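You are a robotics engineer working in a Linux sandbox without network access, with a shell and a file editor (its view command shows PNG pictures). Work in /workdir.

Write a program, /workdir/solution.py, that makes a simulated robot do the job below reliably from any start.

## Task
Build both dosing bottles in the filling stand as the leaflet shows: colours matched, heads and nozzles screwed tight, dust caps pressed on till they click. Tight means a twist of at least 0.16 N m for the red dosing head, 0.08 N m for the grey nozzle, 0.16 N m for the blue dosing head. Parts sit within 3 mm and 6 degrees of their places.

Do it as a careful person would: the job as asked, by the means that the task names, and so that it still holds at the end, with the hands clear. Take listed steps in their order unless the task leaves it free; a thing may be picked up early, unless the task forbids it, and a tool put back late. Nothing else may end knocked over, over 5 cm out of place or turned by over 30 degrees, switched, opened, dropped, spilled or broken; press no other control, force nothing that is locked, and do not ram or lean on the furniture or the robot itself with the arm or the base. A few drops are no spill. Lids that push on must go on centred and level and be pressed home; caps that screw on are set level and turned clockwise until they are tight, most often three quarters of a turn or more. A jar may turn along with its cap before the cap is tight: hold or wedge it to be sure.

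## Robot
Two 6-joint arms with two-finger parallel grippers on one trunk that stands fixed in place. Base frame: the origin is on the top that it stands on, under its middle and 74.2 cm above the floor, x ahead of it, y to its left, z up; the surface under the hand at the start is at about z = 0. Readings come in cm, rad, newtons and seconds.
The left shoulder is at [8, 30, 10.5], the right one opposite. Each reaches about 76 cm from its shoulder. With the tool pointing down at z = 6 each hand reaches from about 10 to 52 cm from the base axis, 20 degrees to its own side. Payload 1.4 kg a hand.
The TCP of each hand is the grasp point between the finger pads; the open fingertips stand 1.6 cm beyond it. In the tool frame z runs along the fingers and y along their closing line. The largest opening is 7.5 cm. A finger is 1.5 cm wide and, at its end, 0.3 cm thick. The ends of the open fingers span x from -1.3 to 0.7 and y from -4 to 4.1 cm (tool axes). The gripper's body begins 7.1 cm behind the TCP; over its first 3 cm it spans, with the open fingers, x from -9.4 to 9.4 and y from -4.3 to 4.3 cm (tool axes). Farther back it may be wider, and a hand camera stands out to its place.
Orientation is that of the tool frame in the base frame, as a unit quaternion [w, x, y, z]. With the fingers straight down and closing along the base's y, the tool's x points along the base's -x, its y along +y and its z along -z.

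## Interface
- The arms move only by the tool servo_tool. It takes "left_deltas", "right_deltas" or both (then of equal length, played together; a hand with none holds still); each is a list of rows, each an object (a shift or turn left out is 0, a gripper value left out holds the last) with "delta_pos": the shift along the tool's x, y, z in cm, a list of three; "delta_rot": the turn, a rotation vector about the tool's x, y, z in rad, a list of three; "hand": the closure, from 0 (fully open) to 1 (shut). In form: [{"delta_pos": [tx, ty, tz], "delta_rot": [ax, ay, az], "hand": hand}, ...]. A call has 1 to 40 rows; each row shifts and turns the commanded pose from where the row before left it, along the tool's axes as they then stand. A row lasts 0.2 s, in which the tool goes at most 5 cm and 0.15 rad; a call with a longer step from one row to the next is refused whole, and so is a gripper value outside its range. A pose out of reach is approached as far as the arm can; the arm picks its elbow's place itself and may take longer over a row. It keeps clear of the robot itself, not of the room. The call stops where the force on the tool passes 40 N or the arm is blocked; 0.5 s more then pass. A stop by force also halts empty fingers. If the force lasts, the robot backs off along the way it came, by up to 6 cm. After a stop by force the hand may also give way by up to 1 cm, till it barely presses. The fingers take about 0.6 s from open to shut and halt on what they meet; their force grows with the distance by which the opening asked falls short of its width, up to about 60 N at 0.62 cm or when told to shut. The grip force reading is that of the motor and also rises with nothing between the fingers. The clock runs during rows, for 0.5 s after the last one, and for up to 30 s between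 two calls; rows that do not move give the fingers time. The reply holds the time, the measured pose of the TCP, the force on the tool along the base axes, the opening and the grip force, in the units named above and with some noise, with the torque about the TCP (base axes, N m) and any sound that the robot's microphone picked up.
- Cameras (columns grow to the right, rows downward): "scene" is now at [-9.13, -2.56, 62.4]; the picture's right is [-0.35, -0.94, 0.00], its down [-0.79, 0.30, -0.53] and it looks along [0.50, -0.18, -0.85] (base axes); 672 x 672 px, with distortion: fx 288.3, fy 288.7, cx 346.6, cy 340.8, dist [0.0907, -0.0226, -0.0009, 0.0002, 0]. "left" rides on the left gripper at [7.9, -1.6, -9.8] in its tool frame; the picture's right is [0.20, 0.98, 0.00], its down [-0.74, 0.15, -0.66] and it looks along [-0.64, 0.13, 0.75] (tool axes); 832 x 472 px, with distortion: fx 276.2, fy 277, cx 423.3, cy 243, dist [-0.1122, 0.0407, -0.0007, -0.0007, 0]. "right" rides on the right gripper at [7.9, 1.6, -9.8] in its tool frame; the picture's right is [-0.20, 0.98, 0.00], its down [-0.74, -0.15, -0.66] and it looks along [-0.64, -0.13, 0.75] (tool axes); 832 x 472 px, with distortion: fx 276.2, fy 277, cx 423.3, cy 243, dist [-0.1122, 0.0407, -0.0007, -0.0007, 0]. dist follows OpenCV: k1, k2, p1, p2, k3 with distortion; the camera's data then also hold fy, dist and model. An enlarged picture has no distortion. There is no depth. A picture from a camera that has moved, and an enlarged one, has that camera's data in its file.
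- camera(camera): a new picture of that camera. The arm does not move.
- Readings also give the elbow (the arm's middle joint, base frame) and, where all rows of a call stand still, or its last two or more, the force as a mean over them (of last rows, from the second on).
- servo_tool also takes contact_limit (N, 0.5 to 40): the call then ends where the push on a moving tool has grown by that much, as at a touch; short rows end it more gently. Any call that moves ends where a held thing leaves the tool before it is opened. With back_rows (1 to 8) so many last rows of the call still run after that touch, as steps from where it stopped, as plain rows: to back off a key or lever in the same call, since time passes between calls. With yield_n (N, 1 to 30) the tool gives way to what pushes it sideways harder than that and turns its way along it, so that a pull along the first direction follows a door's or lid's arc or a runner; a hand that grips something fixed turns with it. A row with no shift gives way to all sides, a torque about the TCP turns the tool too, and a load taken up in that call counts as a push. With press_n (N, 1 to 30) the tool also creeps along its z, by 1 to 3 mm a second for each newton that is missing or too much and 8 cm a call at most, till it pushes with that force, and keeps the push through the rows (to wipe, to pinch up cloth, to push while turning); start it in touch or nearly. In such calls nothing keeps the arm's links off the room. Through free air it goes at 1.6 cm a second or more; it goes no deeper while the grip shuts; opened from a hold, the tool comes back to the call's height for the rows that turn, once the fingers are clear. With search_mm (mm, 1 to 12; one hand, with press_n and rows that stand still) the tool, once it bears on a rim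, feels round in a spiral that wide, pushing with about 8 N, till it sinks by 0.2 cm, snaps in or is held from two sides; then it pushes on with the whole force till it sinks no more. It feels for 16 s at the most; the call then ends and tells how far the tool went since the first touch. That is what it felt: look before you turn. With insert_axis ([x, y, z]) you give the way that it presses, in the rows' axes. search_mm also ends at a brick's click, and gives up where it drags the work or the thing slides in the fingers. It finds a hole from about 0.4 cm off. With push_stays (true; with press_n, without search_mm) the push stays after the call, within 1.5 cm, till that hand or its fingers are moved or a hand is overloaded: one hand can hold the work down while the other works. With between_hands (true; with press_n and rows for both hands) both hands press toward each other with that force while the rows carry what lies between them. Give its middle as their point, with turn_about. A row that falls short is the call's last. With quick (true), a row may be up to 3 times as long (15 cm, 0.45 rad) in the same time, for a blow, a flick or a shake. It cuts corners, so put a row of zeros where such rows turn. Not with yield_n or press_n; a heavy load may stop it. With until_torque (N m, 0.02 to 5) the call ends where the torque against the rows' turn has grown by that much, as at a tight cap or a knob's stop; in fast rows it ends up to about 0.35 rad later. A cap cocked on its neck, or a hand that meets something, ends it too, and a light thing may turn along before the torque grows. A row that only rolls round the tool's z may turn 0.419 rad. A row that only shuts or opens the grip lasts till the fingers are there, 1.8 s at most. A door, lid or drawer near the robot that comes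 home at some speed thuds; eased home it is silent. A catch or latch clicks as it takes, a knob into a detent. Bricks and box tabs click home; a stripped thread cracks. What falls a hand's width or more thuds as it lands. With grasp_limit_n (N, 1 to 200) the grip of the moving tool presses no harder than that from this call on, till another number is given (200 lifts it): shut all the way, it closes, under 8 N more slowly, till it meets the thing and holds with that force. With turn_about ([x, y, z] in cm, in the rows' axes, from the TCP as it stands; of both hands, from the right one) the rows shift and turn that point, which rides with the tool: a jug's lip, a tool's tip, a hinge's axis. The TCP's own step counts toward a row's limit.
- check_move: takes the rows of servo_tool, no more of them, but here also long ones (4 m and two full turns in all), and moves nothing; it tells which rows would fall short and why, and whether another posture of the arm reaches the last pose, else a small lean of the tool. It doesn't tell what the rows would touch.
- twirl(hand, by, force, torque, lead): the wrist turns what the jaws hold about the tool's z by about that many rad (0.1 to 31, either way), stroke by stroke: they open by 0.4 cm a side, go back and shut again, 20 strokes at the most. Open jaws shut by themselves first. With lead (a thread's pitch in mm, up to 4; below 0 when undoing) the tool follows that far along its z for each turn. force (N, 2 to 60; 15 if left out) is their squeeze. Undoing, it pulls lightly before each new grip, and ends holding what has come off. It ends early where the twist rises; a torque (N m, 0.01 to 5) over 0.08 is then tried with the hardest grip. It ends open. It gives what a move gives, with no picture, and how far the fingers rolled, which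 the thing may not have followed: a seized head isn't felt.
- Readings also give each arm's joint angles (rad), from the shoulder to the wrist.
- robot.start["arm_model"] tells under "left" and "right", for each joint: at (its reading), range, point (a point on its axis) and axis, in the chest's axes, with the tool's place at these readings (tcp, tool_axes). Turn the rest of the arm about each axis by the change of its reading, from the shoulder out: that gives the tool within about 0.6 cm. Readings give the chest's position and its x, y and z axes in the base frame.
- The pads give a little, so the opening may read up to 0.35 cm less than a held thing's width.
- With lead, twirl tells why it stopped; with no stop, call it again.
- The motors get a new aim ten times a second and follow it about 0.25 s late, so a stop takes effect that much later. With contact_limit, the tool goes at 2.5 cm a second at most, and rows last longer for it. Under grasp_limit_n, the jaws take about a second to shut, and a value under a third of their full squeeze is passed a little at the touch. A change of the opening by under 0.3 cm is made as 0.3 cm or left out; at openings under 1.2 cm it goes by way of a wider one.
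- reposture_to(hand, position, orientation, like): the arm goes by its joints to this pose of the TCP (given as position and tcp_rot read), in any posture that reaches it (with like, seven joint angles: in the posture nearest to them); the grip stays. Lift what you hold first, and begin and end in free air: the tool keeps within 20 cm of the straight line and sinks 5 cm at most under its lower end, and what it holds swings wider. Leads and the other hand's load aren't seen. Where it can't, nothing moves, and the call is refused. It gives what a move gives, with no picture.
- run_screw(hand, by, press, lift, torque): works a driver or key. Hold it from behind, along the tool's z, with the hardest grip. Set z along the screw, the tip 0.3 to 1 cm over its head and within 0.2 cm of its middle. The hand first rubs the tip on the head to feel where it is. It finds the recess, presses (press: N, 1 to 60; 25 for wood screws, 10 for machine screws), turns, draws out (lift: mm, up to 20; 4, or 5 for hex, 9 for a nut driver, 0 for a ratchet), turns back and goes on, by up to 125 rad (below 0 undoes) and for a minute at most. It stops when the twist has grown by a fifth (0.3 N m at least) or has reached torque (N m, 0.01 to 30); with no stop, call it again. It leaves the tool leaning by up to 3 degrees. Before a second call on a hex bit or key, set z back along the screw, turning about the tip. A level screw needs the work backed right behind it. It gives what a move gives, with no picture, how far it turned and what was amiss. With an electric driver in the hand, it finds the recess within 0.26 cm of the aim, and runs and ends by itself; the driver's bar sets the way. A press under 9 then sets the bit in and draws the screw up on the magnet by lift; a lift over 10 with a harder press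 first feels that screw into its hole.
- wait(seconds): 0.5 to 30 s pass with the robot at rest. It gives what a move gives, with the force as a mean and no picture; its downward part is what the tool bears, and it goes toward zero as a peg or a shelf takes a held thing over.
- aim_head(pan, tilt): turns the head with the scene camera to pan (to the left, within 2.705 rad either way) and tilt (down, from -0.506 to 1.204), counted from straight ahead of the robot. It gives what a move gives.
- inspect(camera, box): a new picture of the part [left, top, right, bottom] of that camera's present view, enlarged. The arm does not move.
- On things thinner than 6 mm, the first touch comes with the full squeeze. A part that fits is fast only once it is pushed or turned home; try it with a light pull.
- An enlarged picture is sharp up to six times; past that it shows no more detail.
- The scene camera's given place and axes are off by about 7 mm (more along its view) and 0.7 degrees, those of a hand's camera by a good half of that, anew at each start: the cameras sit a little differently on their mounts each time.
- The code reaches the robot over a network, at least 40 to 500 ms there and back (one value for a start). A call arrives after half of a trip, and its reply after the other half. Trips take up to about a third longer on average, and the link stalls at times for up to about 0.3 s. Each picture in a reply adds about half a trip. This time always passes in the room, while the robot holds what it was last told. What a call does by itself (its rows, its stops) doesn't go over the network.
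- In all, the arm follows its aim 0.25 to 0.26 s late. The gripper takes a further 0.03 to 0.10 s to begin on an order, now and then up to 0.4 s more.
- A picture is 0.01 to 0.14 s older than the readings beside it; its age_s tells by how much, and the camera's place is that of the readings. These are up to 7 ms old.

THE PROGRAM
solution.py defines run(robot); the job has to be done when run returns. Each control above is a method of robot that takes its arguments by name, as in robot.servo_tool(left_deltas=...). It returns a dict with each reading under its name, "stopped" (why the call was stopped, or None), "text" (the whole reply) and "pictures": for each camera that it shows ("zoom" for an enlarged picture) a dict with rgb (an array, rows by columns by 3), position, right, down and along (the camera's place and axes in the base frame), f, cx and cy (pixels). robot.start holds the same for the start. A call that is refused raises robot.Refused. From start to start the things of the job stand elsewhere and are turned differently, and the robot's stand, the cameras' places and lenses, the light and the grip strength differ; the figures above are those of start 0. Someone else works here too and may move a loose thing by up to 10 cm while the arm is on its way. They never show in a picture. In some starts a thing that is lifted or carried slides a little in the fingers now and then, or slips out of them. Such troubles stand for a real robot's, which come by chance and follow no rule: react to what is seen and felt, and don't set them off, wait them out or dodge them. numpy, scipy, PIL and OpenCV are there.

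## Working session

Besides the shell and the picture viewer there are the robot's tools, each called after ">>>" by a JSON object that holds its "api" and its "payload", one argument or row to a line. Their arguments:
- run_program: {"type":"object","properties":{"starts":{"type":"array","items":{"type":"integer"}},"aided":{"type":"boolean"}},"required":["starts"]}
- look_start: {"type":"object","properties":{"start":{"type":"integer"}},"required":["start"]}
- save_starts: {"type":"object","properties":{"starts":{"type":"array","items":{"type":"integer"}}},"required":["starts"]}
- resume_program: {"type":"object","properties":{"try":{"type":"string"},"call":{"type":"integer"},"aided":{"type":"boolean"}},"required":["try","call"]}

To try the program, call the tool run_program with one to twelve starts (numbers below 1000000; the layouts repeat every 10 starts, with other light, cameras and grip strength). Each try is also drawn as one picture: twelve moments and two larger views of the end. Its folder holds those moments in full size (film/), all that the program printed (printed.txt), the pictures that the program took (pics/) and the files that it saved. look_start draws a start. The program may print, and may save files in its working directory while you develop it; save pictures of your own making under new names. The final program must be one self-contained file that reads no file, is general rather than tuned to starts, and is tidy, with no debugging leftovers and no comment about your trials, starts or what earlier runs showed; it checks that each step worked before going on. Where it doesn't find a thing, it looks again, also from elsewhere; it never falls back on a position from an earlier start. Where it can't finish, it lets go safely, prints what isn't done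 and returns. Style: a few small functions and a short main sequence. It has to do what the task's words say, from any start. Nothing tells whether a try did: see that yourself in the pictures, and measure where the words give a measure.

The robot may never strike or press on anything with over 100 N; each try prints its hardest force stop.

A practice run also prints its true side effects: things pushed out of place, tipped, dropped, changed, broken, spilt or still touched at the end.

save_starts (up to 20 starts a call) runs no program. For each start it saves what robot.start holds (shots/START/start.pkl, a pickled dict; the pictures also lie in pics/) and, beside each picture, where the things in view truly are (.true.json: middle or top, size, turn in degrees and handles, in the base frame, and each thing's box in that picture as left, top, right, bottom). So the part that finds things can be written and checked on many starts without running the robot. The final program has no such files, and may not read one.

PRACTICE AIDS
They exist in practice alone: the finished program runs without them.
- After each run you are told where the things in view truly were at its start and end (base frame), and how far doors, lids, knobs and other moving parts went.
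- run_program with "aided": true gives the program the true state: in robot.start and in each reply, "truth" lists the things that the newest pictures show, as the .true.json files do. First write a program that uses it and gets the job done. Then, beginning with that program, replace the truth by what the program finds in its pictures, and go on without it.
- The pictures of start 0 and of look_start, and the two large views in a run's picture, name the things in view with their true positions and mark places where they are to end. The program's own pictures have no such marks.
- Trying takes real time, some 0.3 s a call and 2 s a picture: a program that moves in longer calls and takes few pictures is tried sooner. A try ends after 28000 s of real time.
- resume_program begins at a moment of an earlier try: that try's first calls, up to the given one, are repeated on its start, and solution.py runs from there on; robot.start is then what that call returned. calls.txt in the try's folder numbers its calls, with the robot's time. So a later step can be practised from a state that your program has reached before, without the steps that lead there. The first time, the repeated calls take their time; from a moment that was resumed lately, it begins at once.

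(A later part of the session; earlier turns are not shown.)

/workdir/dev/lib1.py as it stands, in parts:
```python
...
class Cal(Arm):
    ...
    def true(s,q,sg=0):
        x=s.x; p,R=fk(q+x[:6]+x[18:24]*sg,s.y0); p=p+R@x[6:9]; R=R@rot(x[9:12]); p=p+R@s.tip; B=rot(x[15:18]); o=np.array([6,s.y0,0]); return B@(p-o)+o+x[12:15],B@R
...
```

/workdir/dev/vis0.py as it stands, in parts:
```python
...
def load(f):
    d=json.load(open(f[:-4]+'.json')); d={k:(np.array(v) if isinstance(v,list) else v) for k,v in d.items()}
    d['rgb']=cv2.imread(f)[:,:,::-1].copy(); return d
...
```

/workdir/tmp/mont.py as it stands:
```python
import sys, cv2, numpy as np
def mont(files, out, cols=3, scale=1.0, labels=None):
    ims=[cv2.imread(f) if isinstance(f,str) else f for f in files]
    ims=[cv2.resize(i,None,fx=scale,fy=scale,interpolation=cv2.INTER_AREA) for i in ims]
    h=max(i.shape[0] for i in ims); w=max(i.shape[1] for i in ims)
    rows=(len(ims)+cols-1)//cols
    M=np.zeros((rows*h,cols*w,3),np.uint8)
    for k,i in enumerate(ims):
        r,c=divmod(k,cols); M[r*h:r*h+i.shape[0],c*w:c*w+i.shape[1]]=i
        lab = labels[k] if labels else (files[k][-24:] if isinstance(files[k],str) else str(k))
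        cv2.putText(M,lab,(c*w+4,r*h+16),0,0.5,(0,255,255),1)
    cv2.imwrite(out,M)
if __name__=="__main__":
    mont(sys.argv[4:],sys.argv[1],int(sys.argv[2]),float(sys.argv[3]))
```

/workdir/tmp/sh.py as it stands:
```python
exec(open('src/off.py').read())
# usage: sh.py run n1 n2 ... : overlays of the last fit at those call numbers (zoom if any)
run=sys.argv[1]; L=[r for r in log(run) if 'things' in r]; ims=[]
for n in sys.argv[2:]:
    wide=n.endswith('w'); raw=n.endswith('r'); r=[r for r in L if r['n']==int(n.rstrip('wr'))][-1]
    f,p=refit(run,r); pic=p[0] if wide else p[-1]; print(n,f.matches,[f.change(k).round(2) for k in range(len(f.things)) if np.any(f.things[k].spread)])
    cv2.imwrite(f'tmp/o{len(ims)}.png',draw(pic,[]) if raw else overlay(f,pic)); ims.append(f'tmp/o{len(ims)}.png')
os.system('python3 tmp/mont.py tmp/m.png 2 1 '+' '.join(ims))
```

```bash
cd /workdir && awk '$1>=459' runs/034_start23/log.txt | grep -v 'of its own' | grep -v ' fit ' | sed 's/| bottle d.*head d/| head d/' | cut -c1-170 | head -150
```

```text
 459  631.2    look_at_stack held [ 0.384 -0.045  2.175  0.007  0.191  0.004] foot-axis [-0.07 -0.06 11.73] | head d[-0.24 -0.01] z11.9 t0 y57.0
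 465  637.8    settle miss [ 0.02 -0.03  0.01]
 466  639.0    dip foot [ 23.46 -33.3   11.25] tcp [ 23.5  -33.27  13.46] F [-0.3 -0.3  0.7] Mz 0.00 open 3.47
 467  641.4    glide  miss [-0.02  0.    0.15] tcp [ 23.36 -33.22  11.52] F [ 0.8 -0.2  3.4] Mz -0.01 open 3.46 foot 9.31
 469  643.7 >> screw red head
 471  648.2    glide  miss [ 0.05  0.08 -0.05] tcp [ 23.57 -33.2   11.55] F [ 2.2 -0.7  0.3] Mz -0.05 open 5.86
 473  650.0    settle miss [ 0.07  0.06 -0.05]
 474  652.0    grip tcp [ 23.6  -33.21  11.54] F [0.  0.5 0.9] Mz 0.00 open 3.47
 475  655.0    glide 9 miss [ 0.09  0.07 -0.07] tcp [ 23.61 -33.21  11.48] F [-1.  -0.5  9.4] Mz 0.04 open 3.47
 476  658.0    glide 9 miss [ 0.06 -0.02 -0.02] tcp [ 23.59 -33.3   11.45] F [-2.  -0.1 11.1] Mz 0.06 open 3.47
 477  660.8    glide 9 miss [-0.02 -0.05 -0.09] tcp [ 23.51 -33.33  11.37] F [ 0.7 -0.6 10.9] Mz 0.05 open 3.47
 478  663.6    glide 9 miss [-0.06 -0.08 -0.03] tcp [ 23.47 -33.36  11.34] F [ 0.9  0.2 11.5] Mz 0.02 open 3.47
 481  673.2    glide  miss [ 0.06  0.15 -0.17] tcp [ 23.59 -33.13  11.25] F [ 0.9 -1.2  0.2] Mz -0.05 open 5.89
 484  675.9    settle miss [-0.01  0.08  0.  ]
 485  677.9    grip tcp [ 23.52 -33.2   11.38] F [-0.1 -0.1  0.7] Mz 0.00 open 3.46
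 486  680.9    glide 9 miss [-0.    0.02 -0.05] tcp [ 23.52 -33.27  11.33] F [-1.4  0.5  9.9] Mz 0.03 open 3.46
 487  683.9    glide 9 miss [ 0.02 -0.04 -0.02] tcp [ 23.55 -33.32  11.31] F [-1.3 -0.5 10.4] Mz 0.06 open 3.46
 488  686.7    glide 9 miss [-0.03 -0.03 -0.07] tcp [ 23.49 -33.31  11.24] F [ 0.1 -1.7  9.7] Mz 0.04 open 3.46
 489  689.5    glide 9 miss [-0.08 -0.02 -0.07] tcp [ 23.45 -33.3   11.17] F [ 0.6 -0.8 10.2] Mz 0.09 open 3.46
 492  699.1    glide  miss [ 0.04  0.1  -0.06] tcp [ 23.57 -33.18  11.18] F [ 1.9 -0.5  0.9] Mz -0.02 open 5.86
 495  701.9    settle miss [ 0.08  0.05 -0.06]
 496  703.9    grip tcp [ 23.59 -33.23  11.18] F [0.6 0.8 0.5] Mz 0.03 open 3.47
 497  706.9    glide 9 miss [ 0.05  0.06 -0.08] tcp [ 23.57 -33.22  11.09] F [-1.2 -1.2  9.8] Mz 0.06 open 3.47
 498  709.9    glide 9 miss [ 0.01 -0.06 -0.02] tcp [ 23.54 -33.35  11.07] F [-2.  -0.3 10.6] Mz 0.03 open 3.47
 499  712.7    glide 9 miss [-0.04 -0.03 -0.06] tcp [ 23.49 -33.31  11.01] F [ 0.9 -2.  10.3] Mz 0.06 open 3.47
 500  715.5    glide 9 miss [-0.12 -0.06 -0.02] tcp [ 23.41 -33.35  10.99] F [ 0.8 -0.8 10.9] Mz 0.04 open 3.47
 503  725.1    glide  miss [-0.01  0.14 -0.12] tcp [ 23.52 -33.14  10.94] F [ 0.8 -1.2  0.7] Mz -0.02 open 5.89
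 507  728.8    settle miss [ 0.02  0.03 -0.08]
 508  730.8    grip tcp [ 23.56 -33.25  10.98] F [ 0.3 -0.4  1.4] Mz 0.00 open 3.47
 509  733.8    glide 9 miss [-0.04  0.01 -0.07] tcp [ 23.48 -33.27  10.91] F [-1.4 -0.4  9.5] Mz 0.06 open 3.46
 510  736.8    glide 9 miss [-0.07  0.04 -0.02] tcp [ 23.45 -33.25  10.89] F [-1.8 -0.8  9.8] Mz 0.04 open 3.46
 511  739.6    glide 9 miss [-0.09 -0.04 -0.07] tcp [ 23.43 -33.32  10.82] F [ 1.1 -0.9  9.1] Mz 0.03 open 3.46
 512  742.4    glide 9 miss [-0.14  0.04 -0.02] tcp [ 23.38 -33.25  10.8 ] F [ 0.5 -0.1  9. ] Mz -0.03 open 3.46
 515  752.0    glide  miss [-0.03  0.19 -0.12] tcp [ 23.49 -33.1   10.88] F [ 1.1 -0.2 -0.1] Mz 0.02 open 5.86
 518  754.8    settle miss [-0.    0.08 -0.06]
 519  756.8    grip tcp [ 23.54 -33.19  10.94] F [1.3 0.5 2.7] Mz 0.04 open 3.47
 520  759.8    glide 9 miss [ 0.06 -0.   -0.07] tcp [ 23.58 -33.28  10.87] F [-1.4 -0.5  9.9] Mz 0.08 open 3.47
 521  762.8    glide 9 miss [-0.04 -0.08 -0.02] tcp [ 23.48 -33.36  10.85] F [-1.8 -0.5 10.7] Mz 0.23 open 3.47
 522  765.6    glide 13 miss [-0.03 -0.15 -0.04] tcp [ 23.49 -33.43  10.81] F [ 1.3 -0.6 13.5] Mz 0.21 open 3.47
 523  768.4    glide 17 miss [-0.14 -0.08 -0.01] tcp [ 23.39 -33.36  10.8 ] F [ 0.9 -1.9 19.7] Mz 0.36 open 3.47
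 526  778.0    glide  miss [-0.12  0.21 -0.18] tcp [ 23.4  -33.08  10.82] F [ 2.1 -0.5  0.2] Mz 0.02 open 5.89
 529  780.7    settle miss [0.06 0.07 0.14]
 530  783.3    grip tcp [ 23.59 -33.13  11.14] F [ 0.4 -1.1  1.4] Mz 0.04 open 3.47
 531  786.5    glide 17 miss [ 0.17  0.04 -0.09] tcp [ 23.7  -33.24  11.05] F [-1.7  0.4 17.5] Mz 0.45 open 3.46
 534  790.0    glide  miss [-0.02  0.02 -0.02] tcp [ 23.65 -33.26  11.08] F [ 1.1 -0.4  0.4] Mz 0.00 open 5.86
 536  790.0    is_seated True | head d[0.14 0.07] z8.8 t0 y-105.0
 536  790.0 >> photos
 538  794.5    glide  miss [-0.06 -0.   -0.15] tcp [ 22.83 -33.89  17.42] F [ 0.7 -0.8  1.1] Mz -0.05 open 7.46
 539  795.9    glide  miss [-0.19  0.05 -0.04] tcp [ 22.7  -33.84  16.03] F [ 1.6 -0.3  0.8] Mz 0.03 open 7.46
 543  800.5    glide  miss [-0.26  0.14 -0.16] tcp [ 20.47 -32.74  18.67] F [ 0.3 -0.8  2. ] Mz 0.04 open 7.46
 544  801.9    glide  miss [-0.24  0.14 -0.11] tcp [ 20.49 -32.74  17.22] F [ 0.  -0.2  1. ] Mz 0.00 open 7.46
 548  806.6    glide  miss [-0.08  0.13 -0.29] tcp [ 23.   -32.38  17.27] F [-0.4 -0.9 -1.9] Mz 0.01 open 7.46
 549  808.0    glide  miss [-0.09  0.05 -0.21] tcp [ 22.99 -32.47  15.86] F [1.2 1.3 2. ] Mz -0.03 open 7.46
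 551  808.0 >> mount blue head
 551  808.0 >> pick blue head
 552  808.0    choose_grip [0.18 0.  ]
 553  814.0    glide  miss [-0.34 -0.17 -0.12] tcp [ 21.02 -65.81   9.04] F [-0.2  0.4  1.3] Mz -0.01 open 5.89
 555  814.0    sight True [ 21.25 -65.56   0.38] tcp [ 21.02 -65.81   9.11] F [-0.2  0.4  1.3] Mz -0.01 open 5.89 | head d[0.1  0.15] z0.4 t0 y75.0
 556  815.8    glide  miss [-0.08 -0.09 -0.09] tcp [ 21.17 -65.64   8.02] F [ 0.3 -0.7  0.8] Mz 0.03 open 5.89
 557  818.6    glide  miss [-0.15 -0.06  0.03] tcp [ 21.1  -65.62   3.1 ] F [0.6 0.4 1.8] Mz -0.04 open 5.89
 559  818.6    sight True [ 21.19 -65.61   0.36] tcp [ 21.1  -65.62   3.1 ] F [0.6 0.4 1.8] Mz -0.04 open 5.89 | head d[0.16 0.2 ] z0.4 t0 y75.0
 560  820.6    glide  miss [ 0.02 -0.21  0.02] tcp [ 21.21 -65.82   2.58] F [-0.2  0.8  0.8] Mz -0.02 open 5.89
 562  822.5    settle miss [-0.07 -0.03 -0.21]
 563  824.4    grip tcp [ 21.12 -65.67   2.32] F [ 0.6 -2.3  2.3] Mz -0.03 open 3.42
 564  826.4    glide  miss [-0.11  0.2  -0.55] tcp [ 21.01 -65.47   3.77] F [-0.3  0.2 -1.4] Mz 0.00 open 3.42 foot 1.81
 564  826.4 >> insert blue head
 566  831.9    glide  miss [-0.12  0.19  0.01] tcp [ 17.84 -42.75  17.57] F [ 1.  -1.4  0.5] Mz 0.03 open 3.42 foot 15.61
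 567  833.3    glide  miss [-0.09 -0.02 -0.11] tcp [ 17.87 -42.96  16.94] F [ 0.  -0.2  1.8] Mz -0.05 open 3.42 foot 14.99
 569  833.3    look_at_stack held [ 0.283 -0.04   1.915  0.005  0.158  0.003] foot-axis [ 0.04 -0.14 14.91] | head d[-0.05  0.22] z15.0 t1 y97.0
 570  835.7    glide  miss [-0.04 -0.02 -0.  ] tcp [ 17.77 -42.9   16.34] F [ 1.  -0.1  0. ] Mz 0.04 open 3.42 foot 14.41
 571  838.1    glide  miss [-0.04 -0.07  0.01] tcp [ 17.78 -42.95  13.9 ] F [ 0.6  0.3 -0.5] Mz 0.01 open 3.42 foot 11.97
 573  838.1    look_at_stack held [ 0.308 -0.064  1.909  0.012  0.164  0.002] foot-axis [-0.07 -0.08 12.01] | head d[-0.11  0.16] z12.1 t1 y97.0
 577  842.8    settle miss [-0.03 -0.05  0.1 ]
 578  844.0    dip foot [ 17.8  -42.95  11.22] tcp [ 17.9  -42.97  13.15] F [-0.2  0.4 -0.3] Mz -0.01 open 3.42
 579  846.4    glide  miss [-0.05 -0.21  0.94] tcp [ 17.77 -43.09  12.03] F [ 0.9  1.6 10.4] Mz -0.03 open 3.42 foot 10.10
 580  849.6    glide  miss [-0.17  0.06 -0.38] tcp [ 17.65 -42.78  16.67] F [-0.9  0.6 -2.1] Mz 0.01 open 3.42 foot 14.73
 582  849.6    look_at_stack held [ 0.288 -0.067  1.91   0.014  0.157  0.002] foot-axis [-0.21  0.19 14.65] | head d[-0.29  0.47] z14.8 t1 y96.0
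 583  851.8    glide  miss [-0.07  0.11 -0.25] tcp [ 17.71 -42.7   16.09] F [ 0.  -0.3  0.6] Mz -0.01 open 3.42 foot 14.16
 584  854.0    glide  miss [-0.04 -0.02 -0.08] tcp [ 17.75 -42.85  13.81] F [1.6 0.6 0. ] Mz -0.01 open 3.42 foot 11.88
 586  854.0    look_at_stack held [ 0.29  -0.075  1.911  0.016  0.158  0.002] foot-axis [-0.08  0.06 11.92] | head d[-0.14  0.37] z12.0 t1 y96.0
 592  860.7    settle miss [-0.03 -0.08 -0.05]
 593  861.9    dip foot [ 17.88 -43.02  11.26] tcp [ 17.94 -43.02  13.19] F [-1.2 -0.1 -0.7] Mz 0.00 open 3.42
 594  864.5    glide  miss [ 0.09 -0.19  0.94] tcp [ 17.91 -43.04  12.03] F [ 0.2  1.  10.3] Mz -0.05 open 3.42 foot 10.10
 595  867.7    glide  miss [-0.17  0.11 -0.28] tcp [ 17.63 -42.69  16.76] F [-0.9  0.5 -1.8] Mz 0.02 open 3.42 foot 14.83
 597  867.7    look_at_stack held [ 0.29  -0.073  1.911  0.017  0.158  0.002] foot-axis [-0.31  0.24 14.78] | head d[-0.4   0.47] z14.9 t1 y97.0
 598  870.0    glide  miss [-0.07 -0.11 -0.01] tcp [ 17.71 -42.94  16.33] F [0.8 0.5 0.7] Mz -0.01 open 3.42 foot 14.40
 599  872.4    glide  miss [-0.13 -0.02 -0.15] tcp [ 17.67 -42.87  13.74] F [-0.1 -0.9  0.5] Mz -0.02 open 3.42 foot 11.81
 601  872.4    look_at_stack held [ 0.289 -0.081  1.913  0.018  0.158  0.002] foot-axis [-0.17  0.1  11.83] | head d[-0.25  0.37] z11.9 t1 y96.0
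 603  875.2    settle miss [-0.03 -0.07 -0.12]
 604  876.4    dip foot [ 17.67 -42.88  11.15] tcp [ 17.74 -42.9   13.08] F [0.6 0.4 0.1] Mz 0.00 open 3.42
 605  878.8    glide  miss [-0.04 -0.01  0.93] tcp [ 17.79 -42.87  12.03] F [-0.4 -0.6 10.3] Mz 0.01 open 3.42 foot 10.09
 606  882.0    glide  miss [-0.08 -0.03 -0.34] tcp [ 17.74 -42.84  16.71] F [-0.9  0.8 -1.8] Mz 0.03 open 3.42 foot 14.77
 608  882.0    look_at_stack held [ 0.289 -0.076  1.911  0.017  0.157  0.002] foot-axis [-0.17  0.1  14.72] | head d[-0.2   0.38] z14.9 t1 y96.0
 609  884.1    glide  miss [-0.03 -0.06 -0.12] tcp [ 17.76 -42.9   16.22] F [-0.1 -0.2  0.6] Mz 0.05 open 3.42 foot 14.29
 610  886.3    glide  miss [ 0.    0.04 -0.05] tcp [ 17.81 -42.82  13.85] F [ 1.3 -1.   1.2] Mz 0.00 open 3.42 foot 11.91
 612  886.3    look_at_stack held [ 0.294 -0.079  1.913  0.018  0.159  0.002] foot-axis [-0.05  0.14 11.94] | head d[-0.06  0.4 ] z12.0 t1 y96.0
 614  889.0    settle miss [-0.02 -0.   -0.  ]
 615  890.2    dip foot [ 17.99 -43.06  11.19] tcp [ 18.07 -43.07  13.13] F [-0.2 -0.4 -0.4] Mz -0.02 open 3.42
 616  892.6    glide  miss [ 0.07 -0.14  0.68] tcp [ 17.89 -43.02  11.77] F [0.3 0.4 7.6] Mz 0.03 open 3.42 foot 9.84
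 617  895.8    glide  miss [-0.12  0.04 -0.23] tcp [ 17.68 -42.79  16.82] F [-2.   0.6 -2. ] Mz 0.01 open 3.42 foot 14.88
 619  895.8    look_at_stack held [ 0.288 -0.077  1.913  0.017  0.157  0.002] foot-axis [-0.19  0.17 14.83] | head d[-0.3   0.48] z15.0 t1 y97.0
 620  898.1    glide  miss [-0.05 -0.08 -0.06] tcp [ 17.74 -42.91  16.28] F [ 1.1 -0.5  0.3] Mz 0.02 open 3.42 foot 14.35
 621  900.3    glide  miss [ 0.02 -0.01 -0.15] tcp [ 17.83 -42.87  13.74] F [ 0.2 -0.6  0.5] Mz -0.03 open 3.42 foot 11.80
 623  900.3    look_at_stack held [ 0.301 -0.081  1.915  0.018  0.161  0.002] foot-axis [-0.03  0.09 11.83] | head d[-0.07  0.37] z12.0 t1 y96.0
 629  907.0    settle miss [-0.01 -0.03 -0.11]
 630  908.2    dip foot [ 17.64 -42.74  11.11] tcp [ 17.73 -42.78  13.05] F [-1.  -0.9  0.5] Mz 0.01 open 3.42
 631  910.6    glide  miss [ 0.06 -0.2   0.65] tcp [ 17.89 -43.07  11.75] F [-0.2 -0.7  6.9] Mz 0.02 open 3.42 foot 9.81
 631  910.6 !! TROUBLE in insert the head does not go into its place
 631  910.6 !! TROUBLE in mount the head does not go into its place
 631  910.6 cpu 65
```

View /workdir/runs/034_start23/film.png

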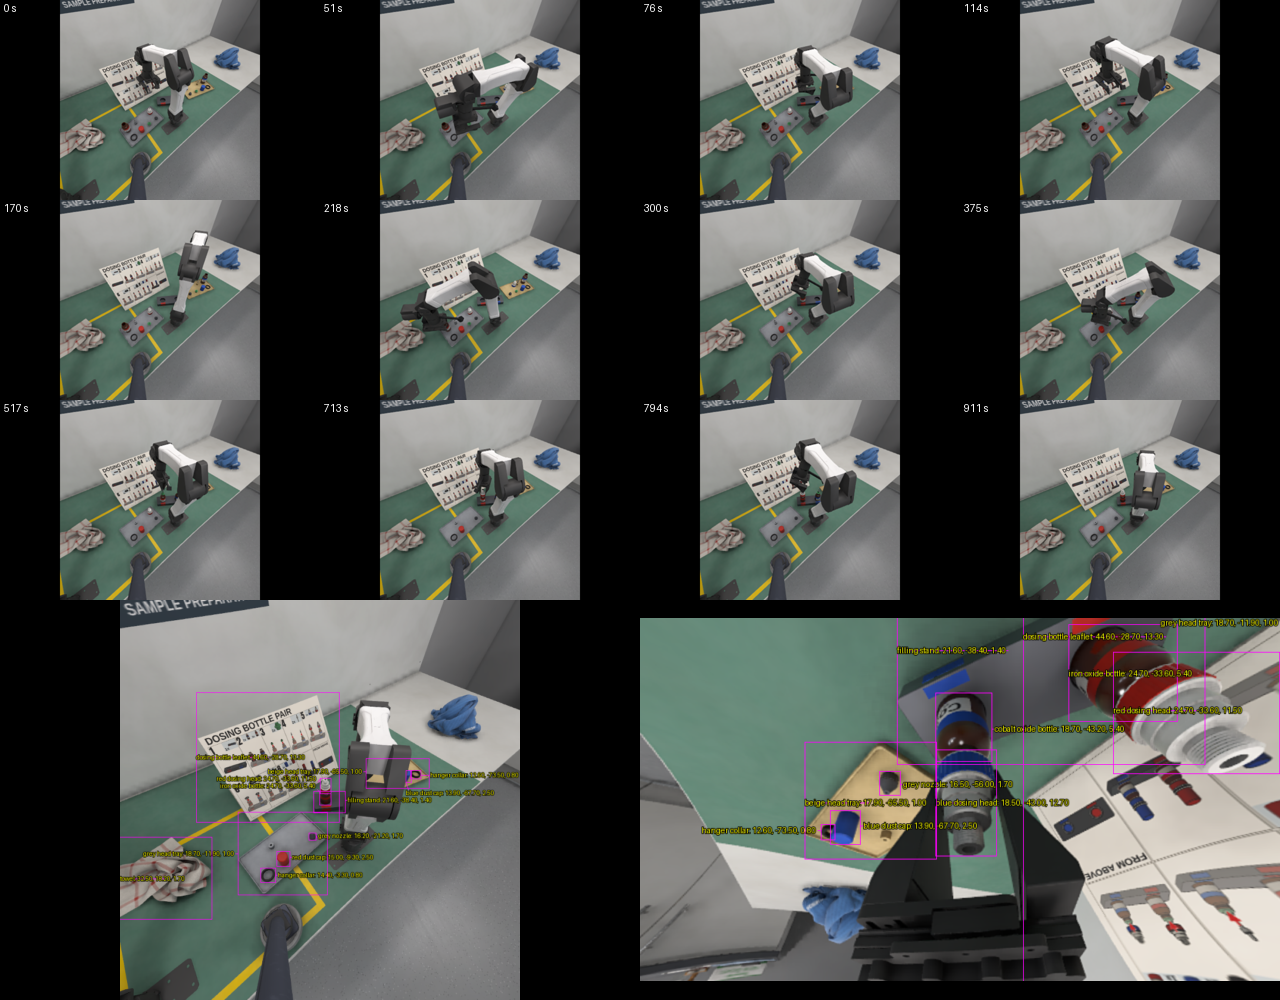

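```bash
cd /workdir && awk '$1>=563 && $1<=601' runs/034_start23/log.txt | grep -v 'of its own' | grep  -e ' fit ' -e look_at | cut -c1-330; time N=80 OMP_NUM_THREADS=1 python3 tmp/ba.py bottle guide pin head holder -- runs/034_start23
```

```text
 569  833.3 fit head 0.48 [ 0.03 -0.01  0.02] [-0.6 -1.6] | pin* 0.53 [ 0.04 -0.09  0.01] [0.1 0. ] | stand 0.98 | head* 0.51 [ 0.07 -0.05 -0.  ] [-0.6 -0.2] | fingers 0.88 cam [-0.016 -0.041  0.028  0.    -0.001 -0.001]
 569  833.3 fit head 0.49 [ 0.03 -0.02  0.03] [-0.9 -1.7] | pin* 0.53 [ 0.04 -0.09  0.01] [0.1 0. ] | stand 0.98 | head* 0.51 [ 0.07 -0.05 -0.  ] [-0.6 -0.2] | fingers 0.88 cam [-0.016 -0.041  0.028  0.    -0.001 -0.001]
 569  833.3    look_at_stack held [ 0.283 -0.04   1.915  0.005  0.158  0.003] foot-axis [ 0.04 -0.14 14.91] | bottle d[0.06 0.02] z0.8 t0 y-73.0; guide d[0.06 0.12] z9.0 t0 y-73.0; pin d[0.06 0.02] z8.6 t0 y-63.0; head d[-0.05  0.22] z15.0 t1 y97.0
 573  838.1 fit head 0.53 [-0.01 -0.01  0.  ] [-0.4  0.4] | pin* 0.50 [ 0.1  -0.1   0.01] [ 0.2 -0.3] | stand 0.98 | head* 0.44 [ 0.06 -0.05 -0.01] [-0.8 -0. ] | fingers 0.87 cam [-0.052  0.018  0.015  0.    -0.001 -0.001]
 573  838.1 fit head 0.54 [-0.03 -0.01 -0.  ] [-0.4  1.2] | pin* 0.50 [ 0.1  -0.1   0.01] [ 0.2 -0.3] | stand 0.98 | head* 0.44 [ 0.06 -0.05 -0.01] [-0.8 -0. ] | fingers 0.87 cam [-0.052  0.018  0.015  0.    -0.001 -0.001]
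 573  838.1    look_at_stack held [ 0.308 -0.064  1.909  0.012  0.164  0.002] foot-axis [-0.07 -0.08 12.01] | bottle d[0.09 0.07] z0.8 t0 y-73.0; guide d[0.09 0.17] z9.0 t0 y-73.0; pin d[0.09 0.07] z8.6 t0 y-63.0; head d[-0.11  0.16] z12.1 t1 y97.0
 582  849.6 fit head 0.49 [0.01 0.   0.  ] [-0.1 -0.4] | pin* 0.50 [ 0.08 -0.03  0.01] [ 0.6 -0.3] | stand 1.00 | head* 0.52 [ 0.1  -0.04 -0.  ] [-0.5 -0.2] | fingers 0.88 cam [-0.003 -0.038  0.053  0.001 -0.002  0.   ]
 582  849.6 fit head 0.48 [0. 0. 0.] [-0.1 -0.4] | pin* 0.50 [ 0.08 -0.03  0.01] [ 0.6 -0.3] | stand 1.00 | head* 0.52 [ 0.1  -0.04 -0.  ] [-0.5 -0.2] | fingers 0.88 cam [-0.003 -0.038  0.053  0.001 -0.002  0.   ]
 582  849.6    look_at_stack held [ 0.288 -0.067  1.91   0.014  0.157  0.002] foot-axis [-0.21  0.19 14.65] | bottle d[0.02 0.08] z0.8 t0 y-73.0; guide d[0.02 0.18] z9.0 t0 y-73.0; pin d[0.02 0.18] z8.6 t0 y-65.0; head d[-0.29  0.47] z14.8 t1 y96.0
 586  854.0 fit head 0.49 [ 0. -0. -0.] [-0.1  0. ] | pin* 0.45 [ 0.1  -0.08  0.01] [ 0.4 -0.4] | stand 1.00 | head* 0.45 [ 0.04 -0.07 -0.01] [-0.8 -0. ] | fingers 0.87 cam [-0.014  0.013  0.025  0.    -0.001  0.001]
 586  854.0 fit head 0.49 [ 0. -0. -0.] [-0.2  0. ] | pin* 0.45 [ 0.1  -0.08  0.01] [ 0.4 -0.4] | stand 1.00 | head* 0.45 [ 0.04 -0.07 -0.01] [-0.8 -0. ] | fingers 0.87 cam [-0.014  0.013  0.025  0.    -0.001  0.001]
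 586  854.0    look_at_stack held [ 0.29  -0.075  1.911  0.016  0.158  0.002] foot-axis [-0.08  0.06 11.92] | bottle d[0.07 0.07] z0.8 t0 y-73.0; guide d[0.07 0.17] z9.0 t0 y-73.0; pin d[0.07 0.17] z8.6 t0 y-65.0; head d[-0.14  0.37] z12.0 t1 y96.0
 597  867.7 fit head 0.49 [-0.  0. -0.] [-0. -0.] | pin* 0.50 [ 0.07 -0.03  0.01] [ 0.6 -0.2] | stand 1.00 | head* 0.54 [ 0.08 -0.03  0.  ] [-0.5 -0.2] | fingers 0.88 cam [-0.04  -0.02   0.034  0.001 -0.002 -0.002]
 597  867.7 fit head 0.50 [-0.  0. -0.] [-0. -0.] | pin* 0.50 [ 0.07 -0.03  0.01] [ 0.6 -0.2] | stand 1.00 | head* 0.54 [ 0.08 -0.03  0.  ] [-0.5 -0.2] | fingers 0.88 cam [-0.04  -0.02   0.034  0.001 -0.002 -0.002]
 597  867.7    look_at_stack held [ 0.29  -0.073  1.911  0.017  0.158  0.002] foot-axis [-0.31  0.24 14.78] | bottle d[0.01 0.08] z0.8 t0 y-73.0; guide d[0.01 0.18] z9.0 t0 y-73.0; pin d[0.01 0.18] z8.6 t0 y-66.0; head d[-0.4   0.47] z14.9 t1 y97.0
 601  872.4 fit head 0.48 [ 0. -0. -0.] [-0.1  0. ] | pin* 0.41 [ 0.1  -0.07  0.01] [ 0.3 -0.4] | stand 1.00 | head* 0.43 [ 0.04 -0.06 -0.01] [-0.8  0. ] | fingers 0.88 cam [-0.023  0.     0.002  0.001 -0.001  0.001]
 601  872.4 fit head 0.49 [ 0. -0. -0.] [-0.1  0.1] | pin* 0.41 [ 0.1  -0.07  0.01] [ 0.3 -0.4] | stand 1.00 | head* 0.43 [ 0.04 -0.06 -0.01] [-0.8  0. ] | fingers 0.88 cam [-0.023  0.     0.002  0.001 -0.001  0.001]
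 601  872.4    look_at_stack held [ 0.289 -0.081  1.913  0.018  0.158  0.002] foot-axis [-0.17  0.1  11.83] | bottle d[0.06 0.08] z0.8 t0 y-73.0; guide d[0.06 0.18] z9.0 t0 y-73.0; pin d[0.06 0.18] z8.6 t0 y-66.0; head d[-0.25  0.37] z11.9 t1 y96.0
74 records
match 0.545 step 0.146
match 0.588 step 0.054
match 0.597 step 0.057
match 0.613 step 0.014
match 0.610 step 0.131
match 0.619 step 0.038
bottle [ (0, -0, 0, None), (1.85, -0, 0, None), (2.012, -0.05, 1, None), (2.012, 4.76, 1, "own"), (2.012, 6.06, 1, None), (2.012, 6.17, 0, "brown"), (1.726, 7.04, 0, "brown"), (1.177, 7.62, 0, "brown"), (1.177, 9.13, 1, None), (0.912, 9.13, 1, None), (0.912, 7, 0, None), (0, 7, 0, None) ]
    r[1] +0.00±0.050 r[2, 3, 4, 5] +0.04±0.001 r[6] +0.02±0.004 r[7, 8] +0.03±0.001 r[9, 10] +0.01±0.001 z[0, 1] -0.00±0.020 z[2] -0.35±0.011 z[3] -0.07±0.007 z[4] -0.05±0.007 z[5] -0.17±0.010 z[6] -0.02±0.011 z[7] -0.04±0.011 z[8, 9] -0.04±0.006 z[10, 11] +0.00±0.120
guide [ (0.26, 0.06, 0, None), (0.843, 0.06, 1, "green"), (0.843, 0.97, 0, None), (1.212, 0.97, 1, None), (1.212, 1.28, 1, "green"), (0.691, 1.28, 1, "green"), (0.691, 2.13, 1, None), (0.644, 2.19, 1, "green"), (0.426, 2.19, 1, None), (0.276, 2.03, 1, None) ]
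    r[0] +0.00±0.050 r[1, 2] +0.02±0.005 r[3, 4] +0.01±0.001 r[5, 6] +0.01±0.001 r[7] +0.04±0.001 r[8] +0.03±0.001 r[9] +0.02±0.001 z[0, 1] +0.06±0.011 z[2, 3] -0.03±0.006 z[4, 5] -0.02±0.006 z[6] +0.03±0.006 z[7, 8] -0.01±0.006 z[9] +0.03±0.006
pin [ (0, -0, 0, None), (0.127, -0, 0, None), (0.242, 0.18, 1, None), (0.242, 2.6, 0, None), (0.588, 2.6, 1, "steel"), (0.588, 3.5, 1, "steel"), (0.491, 3.62, 1, "steel"), (0.243, 3.62, 1, "steel"), (0.243, 5, 1, None), (0.116, 5.21, 1, None), (0, 5.21, 0, None) ]
    r[1] +0.01±0.017 r[2, 3] +0.00±0.001 r[4, 5] +0.04±0.001 r[6] +0.04±0.001 r[7, 8] +0.00±0.001 r[9] -0.00±0.002 z[0, 1] -0.00±0.019 z[2] -0.02±0.014 z[3, 4] +0.00±0.006 z[5] +0.05±0.006 z[6, 7] +0.02±0.006 z[8] +0.00±0.006 z[9, 10] +0.01±0.006
head [ (1.3, 0.08, 0, None), (1.79, 0.08, 1, "own"), (1.79, 1.75, 1, None), (1.712, 2.01, 1, "white"), (1.41, 2.01, 0, None), (1.41, 2.85, 1, None), (1.26, 2.85, 0, "white"), (1.26, 3.86, 1, "white"), (0.693, 3.86, 0, "white"), (0.693, 5.36, 1, None), (0.334, 5.36, 1, None), (0.334, 2.2, 0, None), (1.3, 1.6, 0, None) ]
    r[0] +0.00±0.050 r[1, 2] -0.00±0.001 r[3] +0.01±0.002 r[4, 5] +0.02±0.001 r[6, 7] -0.00±0.001 r[8, 9] -0.01±0.001 r[10, 11] +0.03±0.001 r[12] +0.00±0.050 z[0, 1] +0.08±0.008 z[2] +0.00±0.007 z[3, 4] -0.04±0.007 z[5, 6] +0.05±0.007 z[7, 8] -0.04±0.007 z[9, 10] -0.04±0.006 z[11] +0.00±0.120 z[12] +0.00±0.120
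holder [ (0.32, 0.01, 0, None), (0.874, 0.01, 1, None), (0.874, 1.55, 1, None), (0.34, 1.55, 1, None) ]
    r[0] -0.00±0.050 r[1, 2] +0.09±0.002 r[3] +0.02±0.003 z[0, 1] +0.01±0.013 z[2, 3] -0.05±0.009
real	1m23.725s
user	2m28.176s
sys	0m4.937s
```

```bash
cd /workdir && python3 tmp/sh.py runs/034_start23 586 586r 459 459r
```

```text
586 [0.491 0.452 1.    0.446 0.872] [array([ 0., -0., -0., -0.,  0.,  0.]), array([ 0.1 , -0.08,  0.01,  0.01, -0.01,  0.  ]), array([ 0.04, -0.07, -0.01, -0.01, -0.  ,  0.  ])]
586r [0.491 0.452 1.    0.446 0.872] [array([ 0., -0., -0., -0.,  0.,  0.]), array([ 0.1 , -0.08,  0.01,  0.01, -0.01,  0.  ]), array([ 0.04, -0.07, -0.01, -0.01, -0.  ,  0.  ])]
459 [0.562 0.514 1.    0.677 0.938] [array([-0.  , -0.  , -0.  , -0.01,  0.  ,  0.  ]), array([ 0.01, -0.14,  0.01, -0.  ,  0.  , -0.  ]), array([-0.14,  0.01,  0.01,  0.01, -0.  ,  0.  ])]
459r [0.562 0.514 1.    0.677 0.938] [array([-0.  , -0.  , -0.  , -0.01,  0.  ,  0.  ]), array([ 0.01, -0.14,  0.01, -0.  ,  0.  , -0.  ]), array([-0.14,  0.01,  0.01,  0.01, -0.  ,  0.  ])]
```

View /workdir/tmp/m.png

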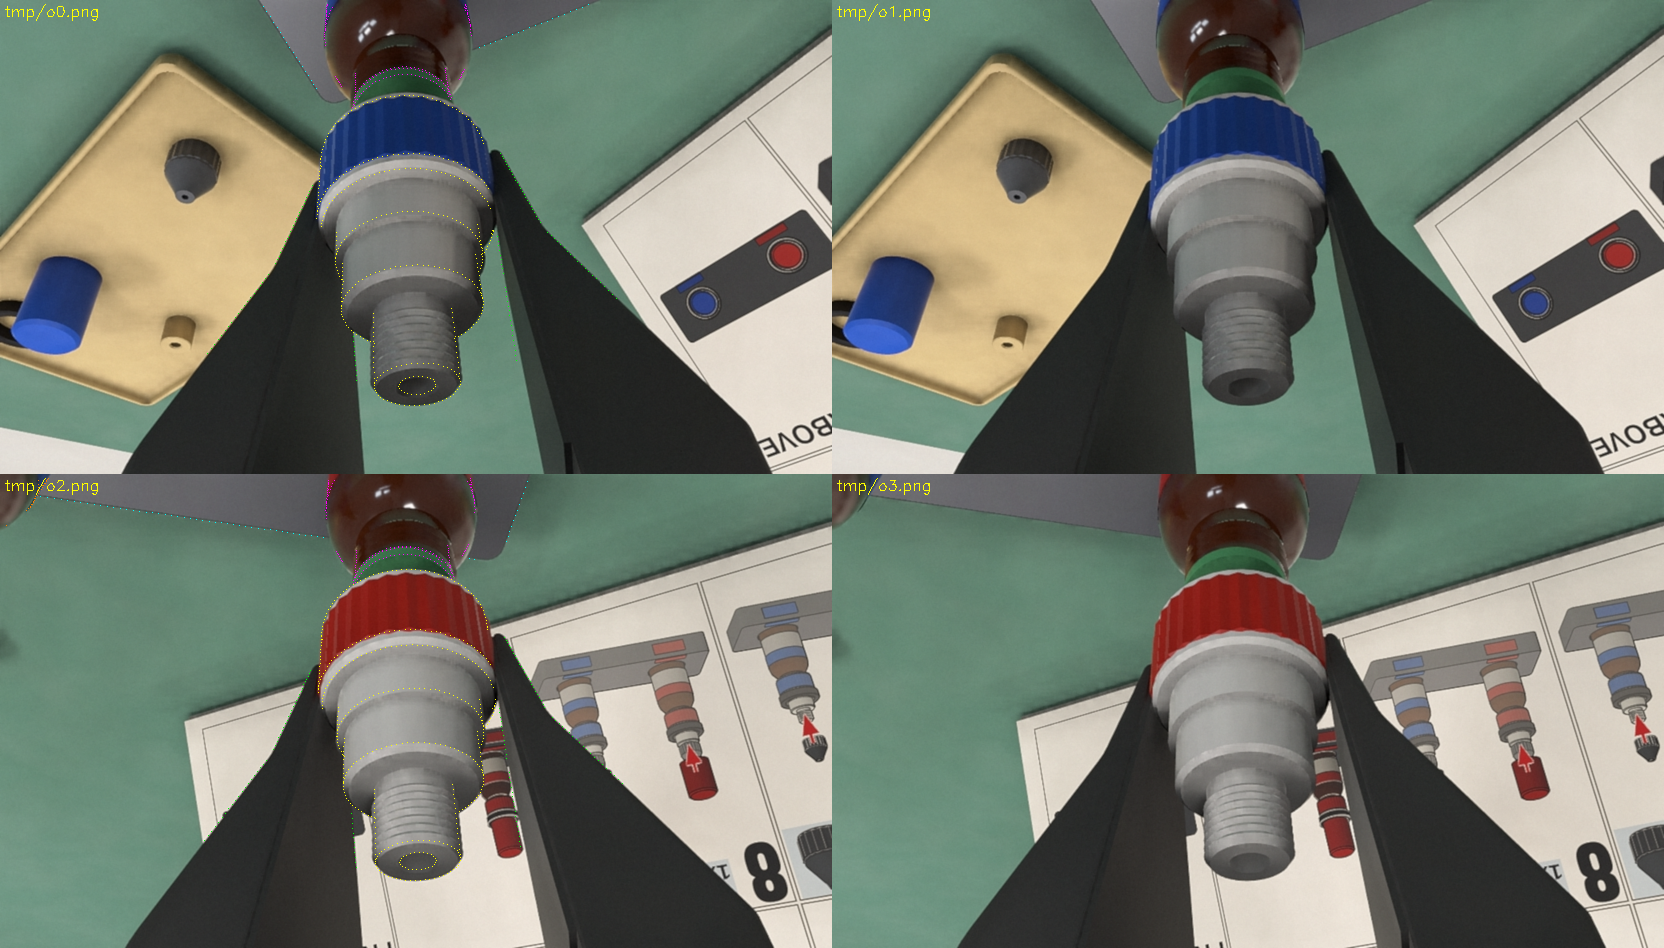

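```bash
cd /workdir && python3 tmp/sh.py runs/034_start23 546r 541r 431r 285r 198r 235r >/dev/null; python3 - <<'E'
import cv2,numpy as np
ims=[cv2.imread(f'/workdir/tmp/o{i}.png') for i in range(6)]
ims=[cv2.resize(i[:,266:566],None,fx=2,fy=2,interpolation=cv2.INTER_CUBIC) for i in ims]
g=lambda i:(255*(i/255.)**0.7).astype(np.uint8)
cv2.imwrite('/workdir/tmp/m.png',np.hstack([g(ims[k]) for k in (0,2,3)]))
E
```

```text
(no output)
```

View /workdir/tmp/m.png

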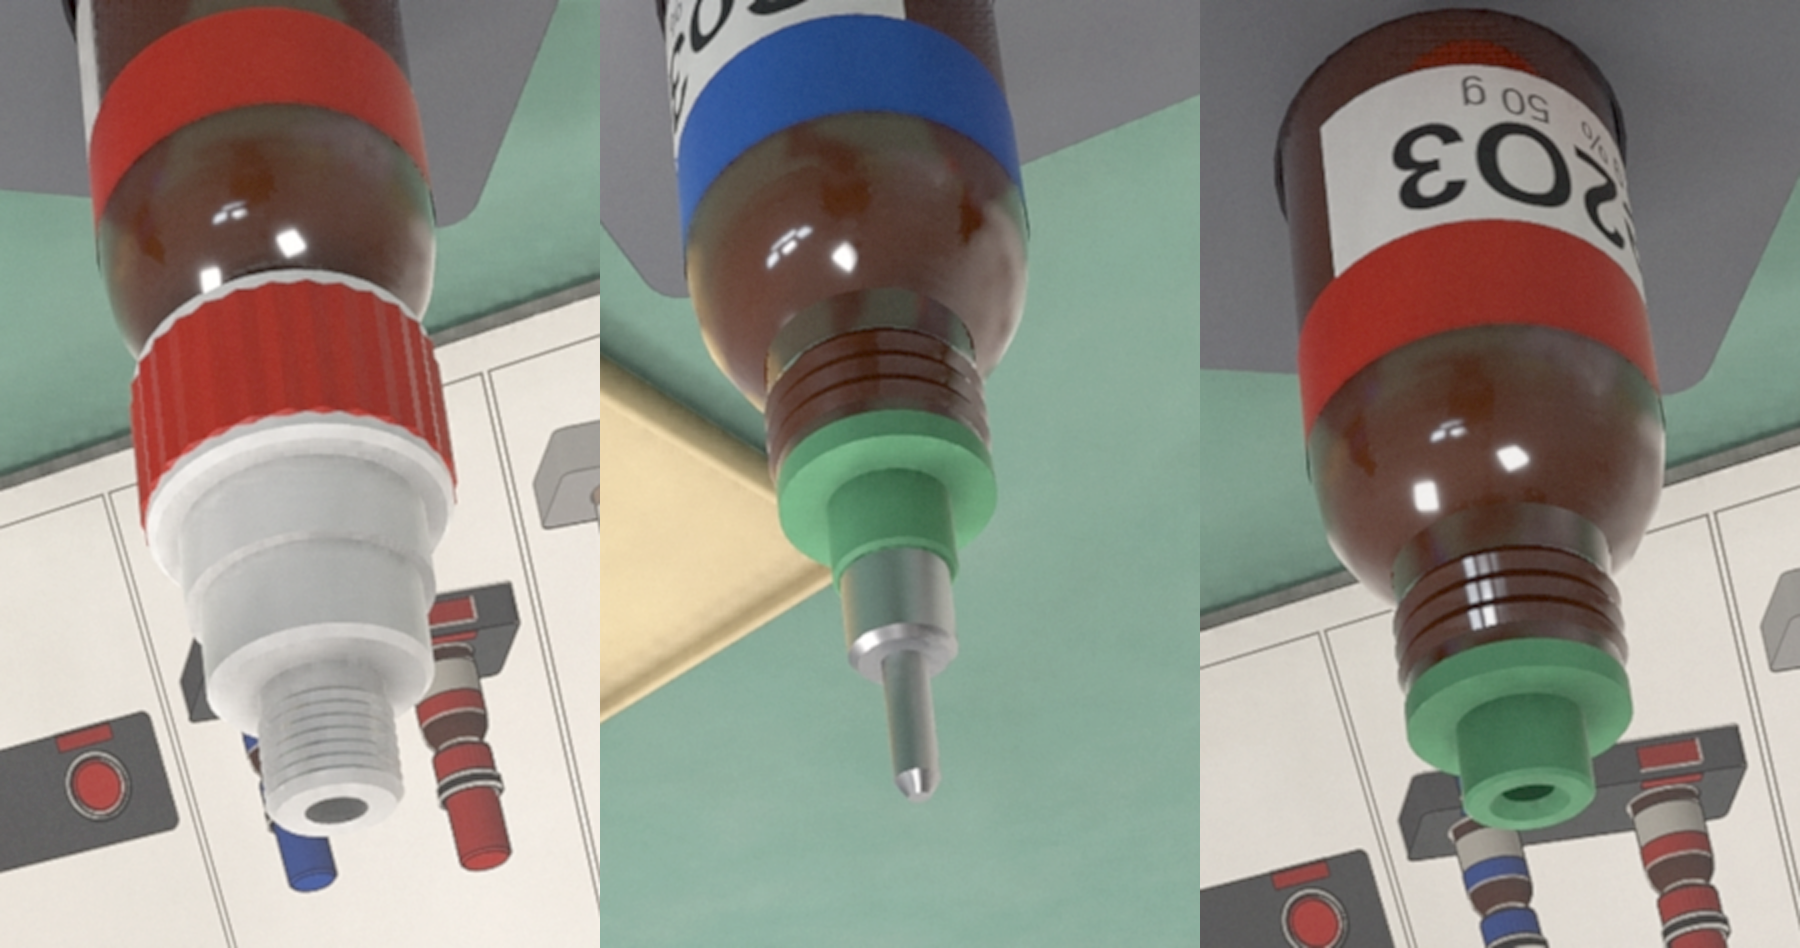

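```bash
cd /workdir && python3 - <<'E'
import json,glob
seen={}
for f in glob.glob('shots/*/pics/*.true.json'):
    d=json.load(open(f)); L=d if isinstance(d,list) else d.get('things',d)
    for t in L:
        if t['name'] not in seen: seen[t['name']]=t
for k,t in seen.items(): print(k,{a:b for a,b in t.items() if a not in('name','box')})
E
```

```text
filling stand {'centre': [21.6, -38.4, 1.4], 'size': [20.0, 7.2, 2.8], 'yaw': -122.0, 'tilt': 0, 'foot_top_z': [0.0, 2.8]}
iron oxide bottle {'centre': [21.0, -2.6, 5.0], 'size': [4.0, 4.0, 9.2], 'yaw': -84.0, 'tilt': 0, 'foot_top_z': [0.4, 9.6]}
pin guide {'centre': [15.6, -15.2, 1.5], 'size': [2.4, 2.4, 2.2], 'yaw': -84.0, 'tilt': 0, 'foot_top_z': [0.4, 2.6]}
dosing pin {'centre': [21.8, -8.6, 3.0], 'size': [1.2, 1.2, 5.2], 'yaw': -84.0, 'tilt': 0, 'foot_top_z': [0.4, 5.6]}
hanger collar {'centre': [14.5, -3.3, 0.8], 'size': [4.0, 3.8, 0.8], 'yaw': -84.0, 'tilt': 0, 'foot_top_z': [0.4, 1.3]}
cobalt oxide bottle {'centre': [19.0, -75.0, 5.0], 'size': [4.0, 4.0, 9.2], 'yaw': -103.0, 'tilt': 0, 'foot_top_z': [0.4, 9.6]}
red dosing head {'centre': [22.8, -20.6, 3.1], 'size': [3.6, 3.6, 5.4], 'yaw': 96.0, 'tilt': 0, 'foot_top_z': [0.4, 5.8]}
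grey nozzle {'centre': [16.2, -21.2, 1.7], 'size': [2.3, 2.3, 2.6], 'yaw': 96.0, 'tilt': 0, 'foot_top_z': [0.4, 3.0]}
red dust cap {'centre': [15.0, -9.3, 2.5], 'size': [3.2, 3.2, 4.2], 'yaw': 96.0, 'tilt': 0, 'foot_top_z': [0.4, 4.6]}
blue dosing head {'centre': [23.0, -57.4, 3.1], 'size': [3.6, 3.6, 5.4], 'yaw': 77.0, 'tilt': 0, 'foot_top_z': [0.4, 5.8]}
blue dust cap {'centre': [13.9, -67.7, 2.5], 'size': [3.2, 3.2, 4.2], 'yaw': 77.0, 'tilt': 0, 'foot_top_z': [0.4, 4.6]}
dosing bottle leaflet {'centre': [44.6, -28.7, 13.3], 'size': [42.0, 19.3, 26.5], 'yaw': -90.0, 'tilt': 0, 'foot_top_z': [0.0, 26.5]}
towel {'centre': [32.5, 28.2, 1.7], 'corners': [[29.6, 42.8, 0.1], [26.2, 19.6, 0.2], [45.9, 25.1, 0.1], [41.6, 38.9, 2.4]], 'top_z': 5.2, 'own_corners': [[28.6, 20.9, 0.1], [24.9, 30.5, 0.1], [29.6, 42.8, 0.1], [45.9, 25.1, 0.1]], 'lies_open': 0.34}
grey head tray {'centre': [21.0, 28.8, 1.0], 'size': [26.0, 14.5, 2.0], 'yaw': -87.0, 'tilt': 0, 'foot_top_z': [0.0, 2.0]}
beige head tray {'centre': [19.1, -25.2, 1.0], 'size': [26.0, 14.5, 2.0], 'yaw': -90.0, 'tilt': 0, 'foot_top_z': [0.0, 2.0]}
```

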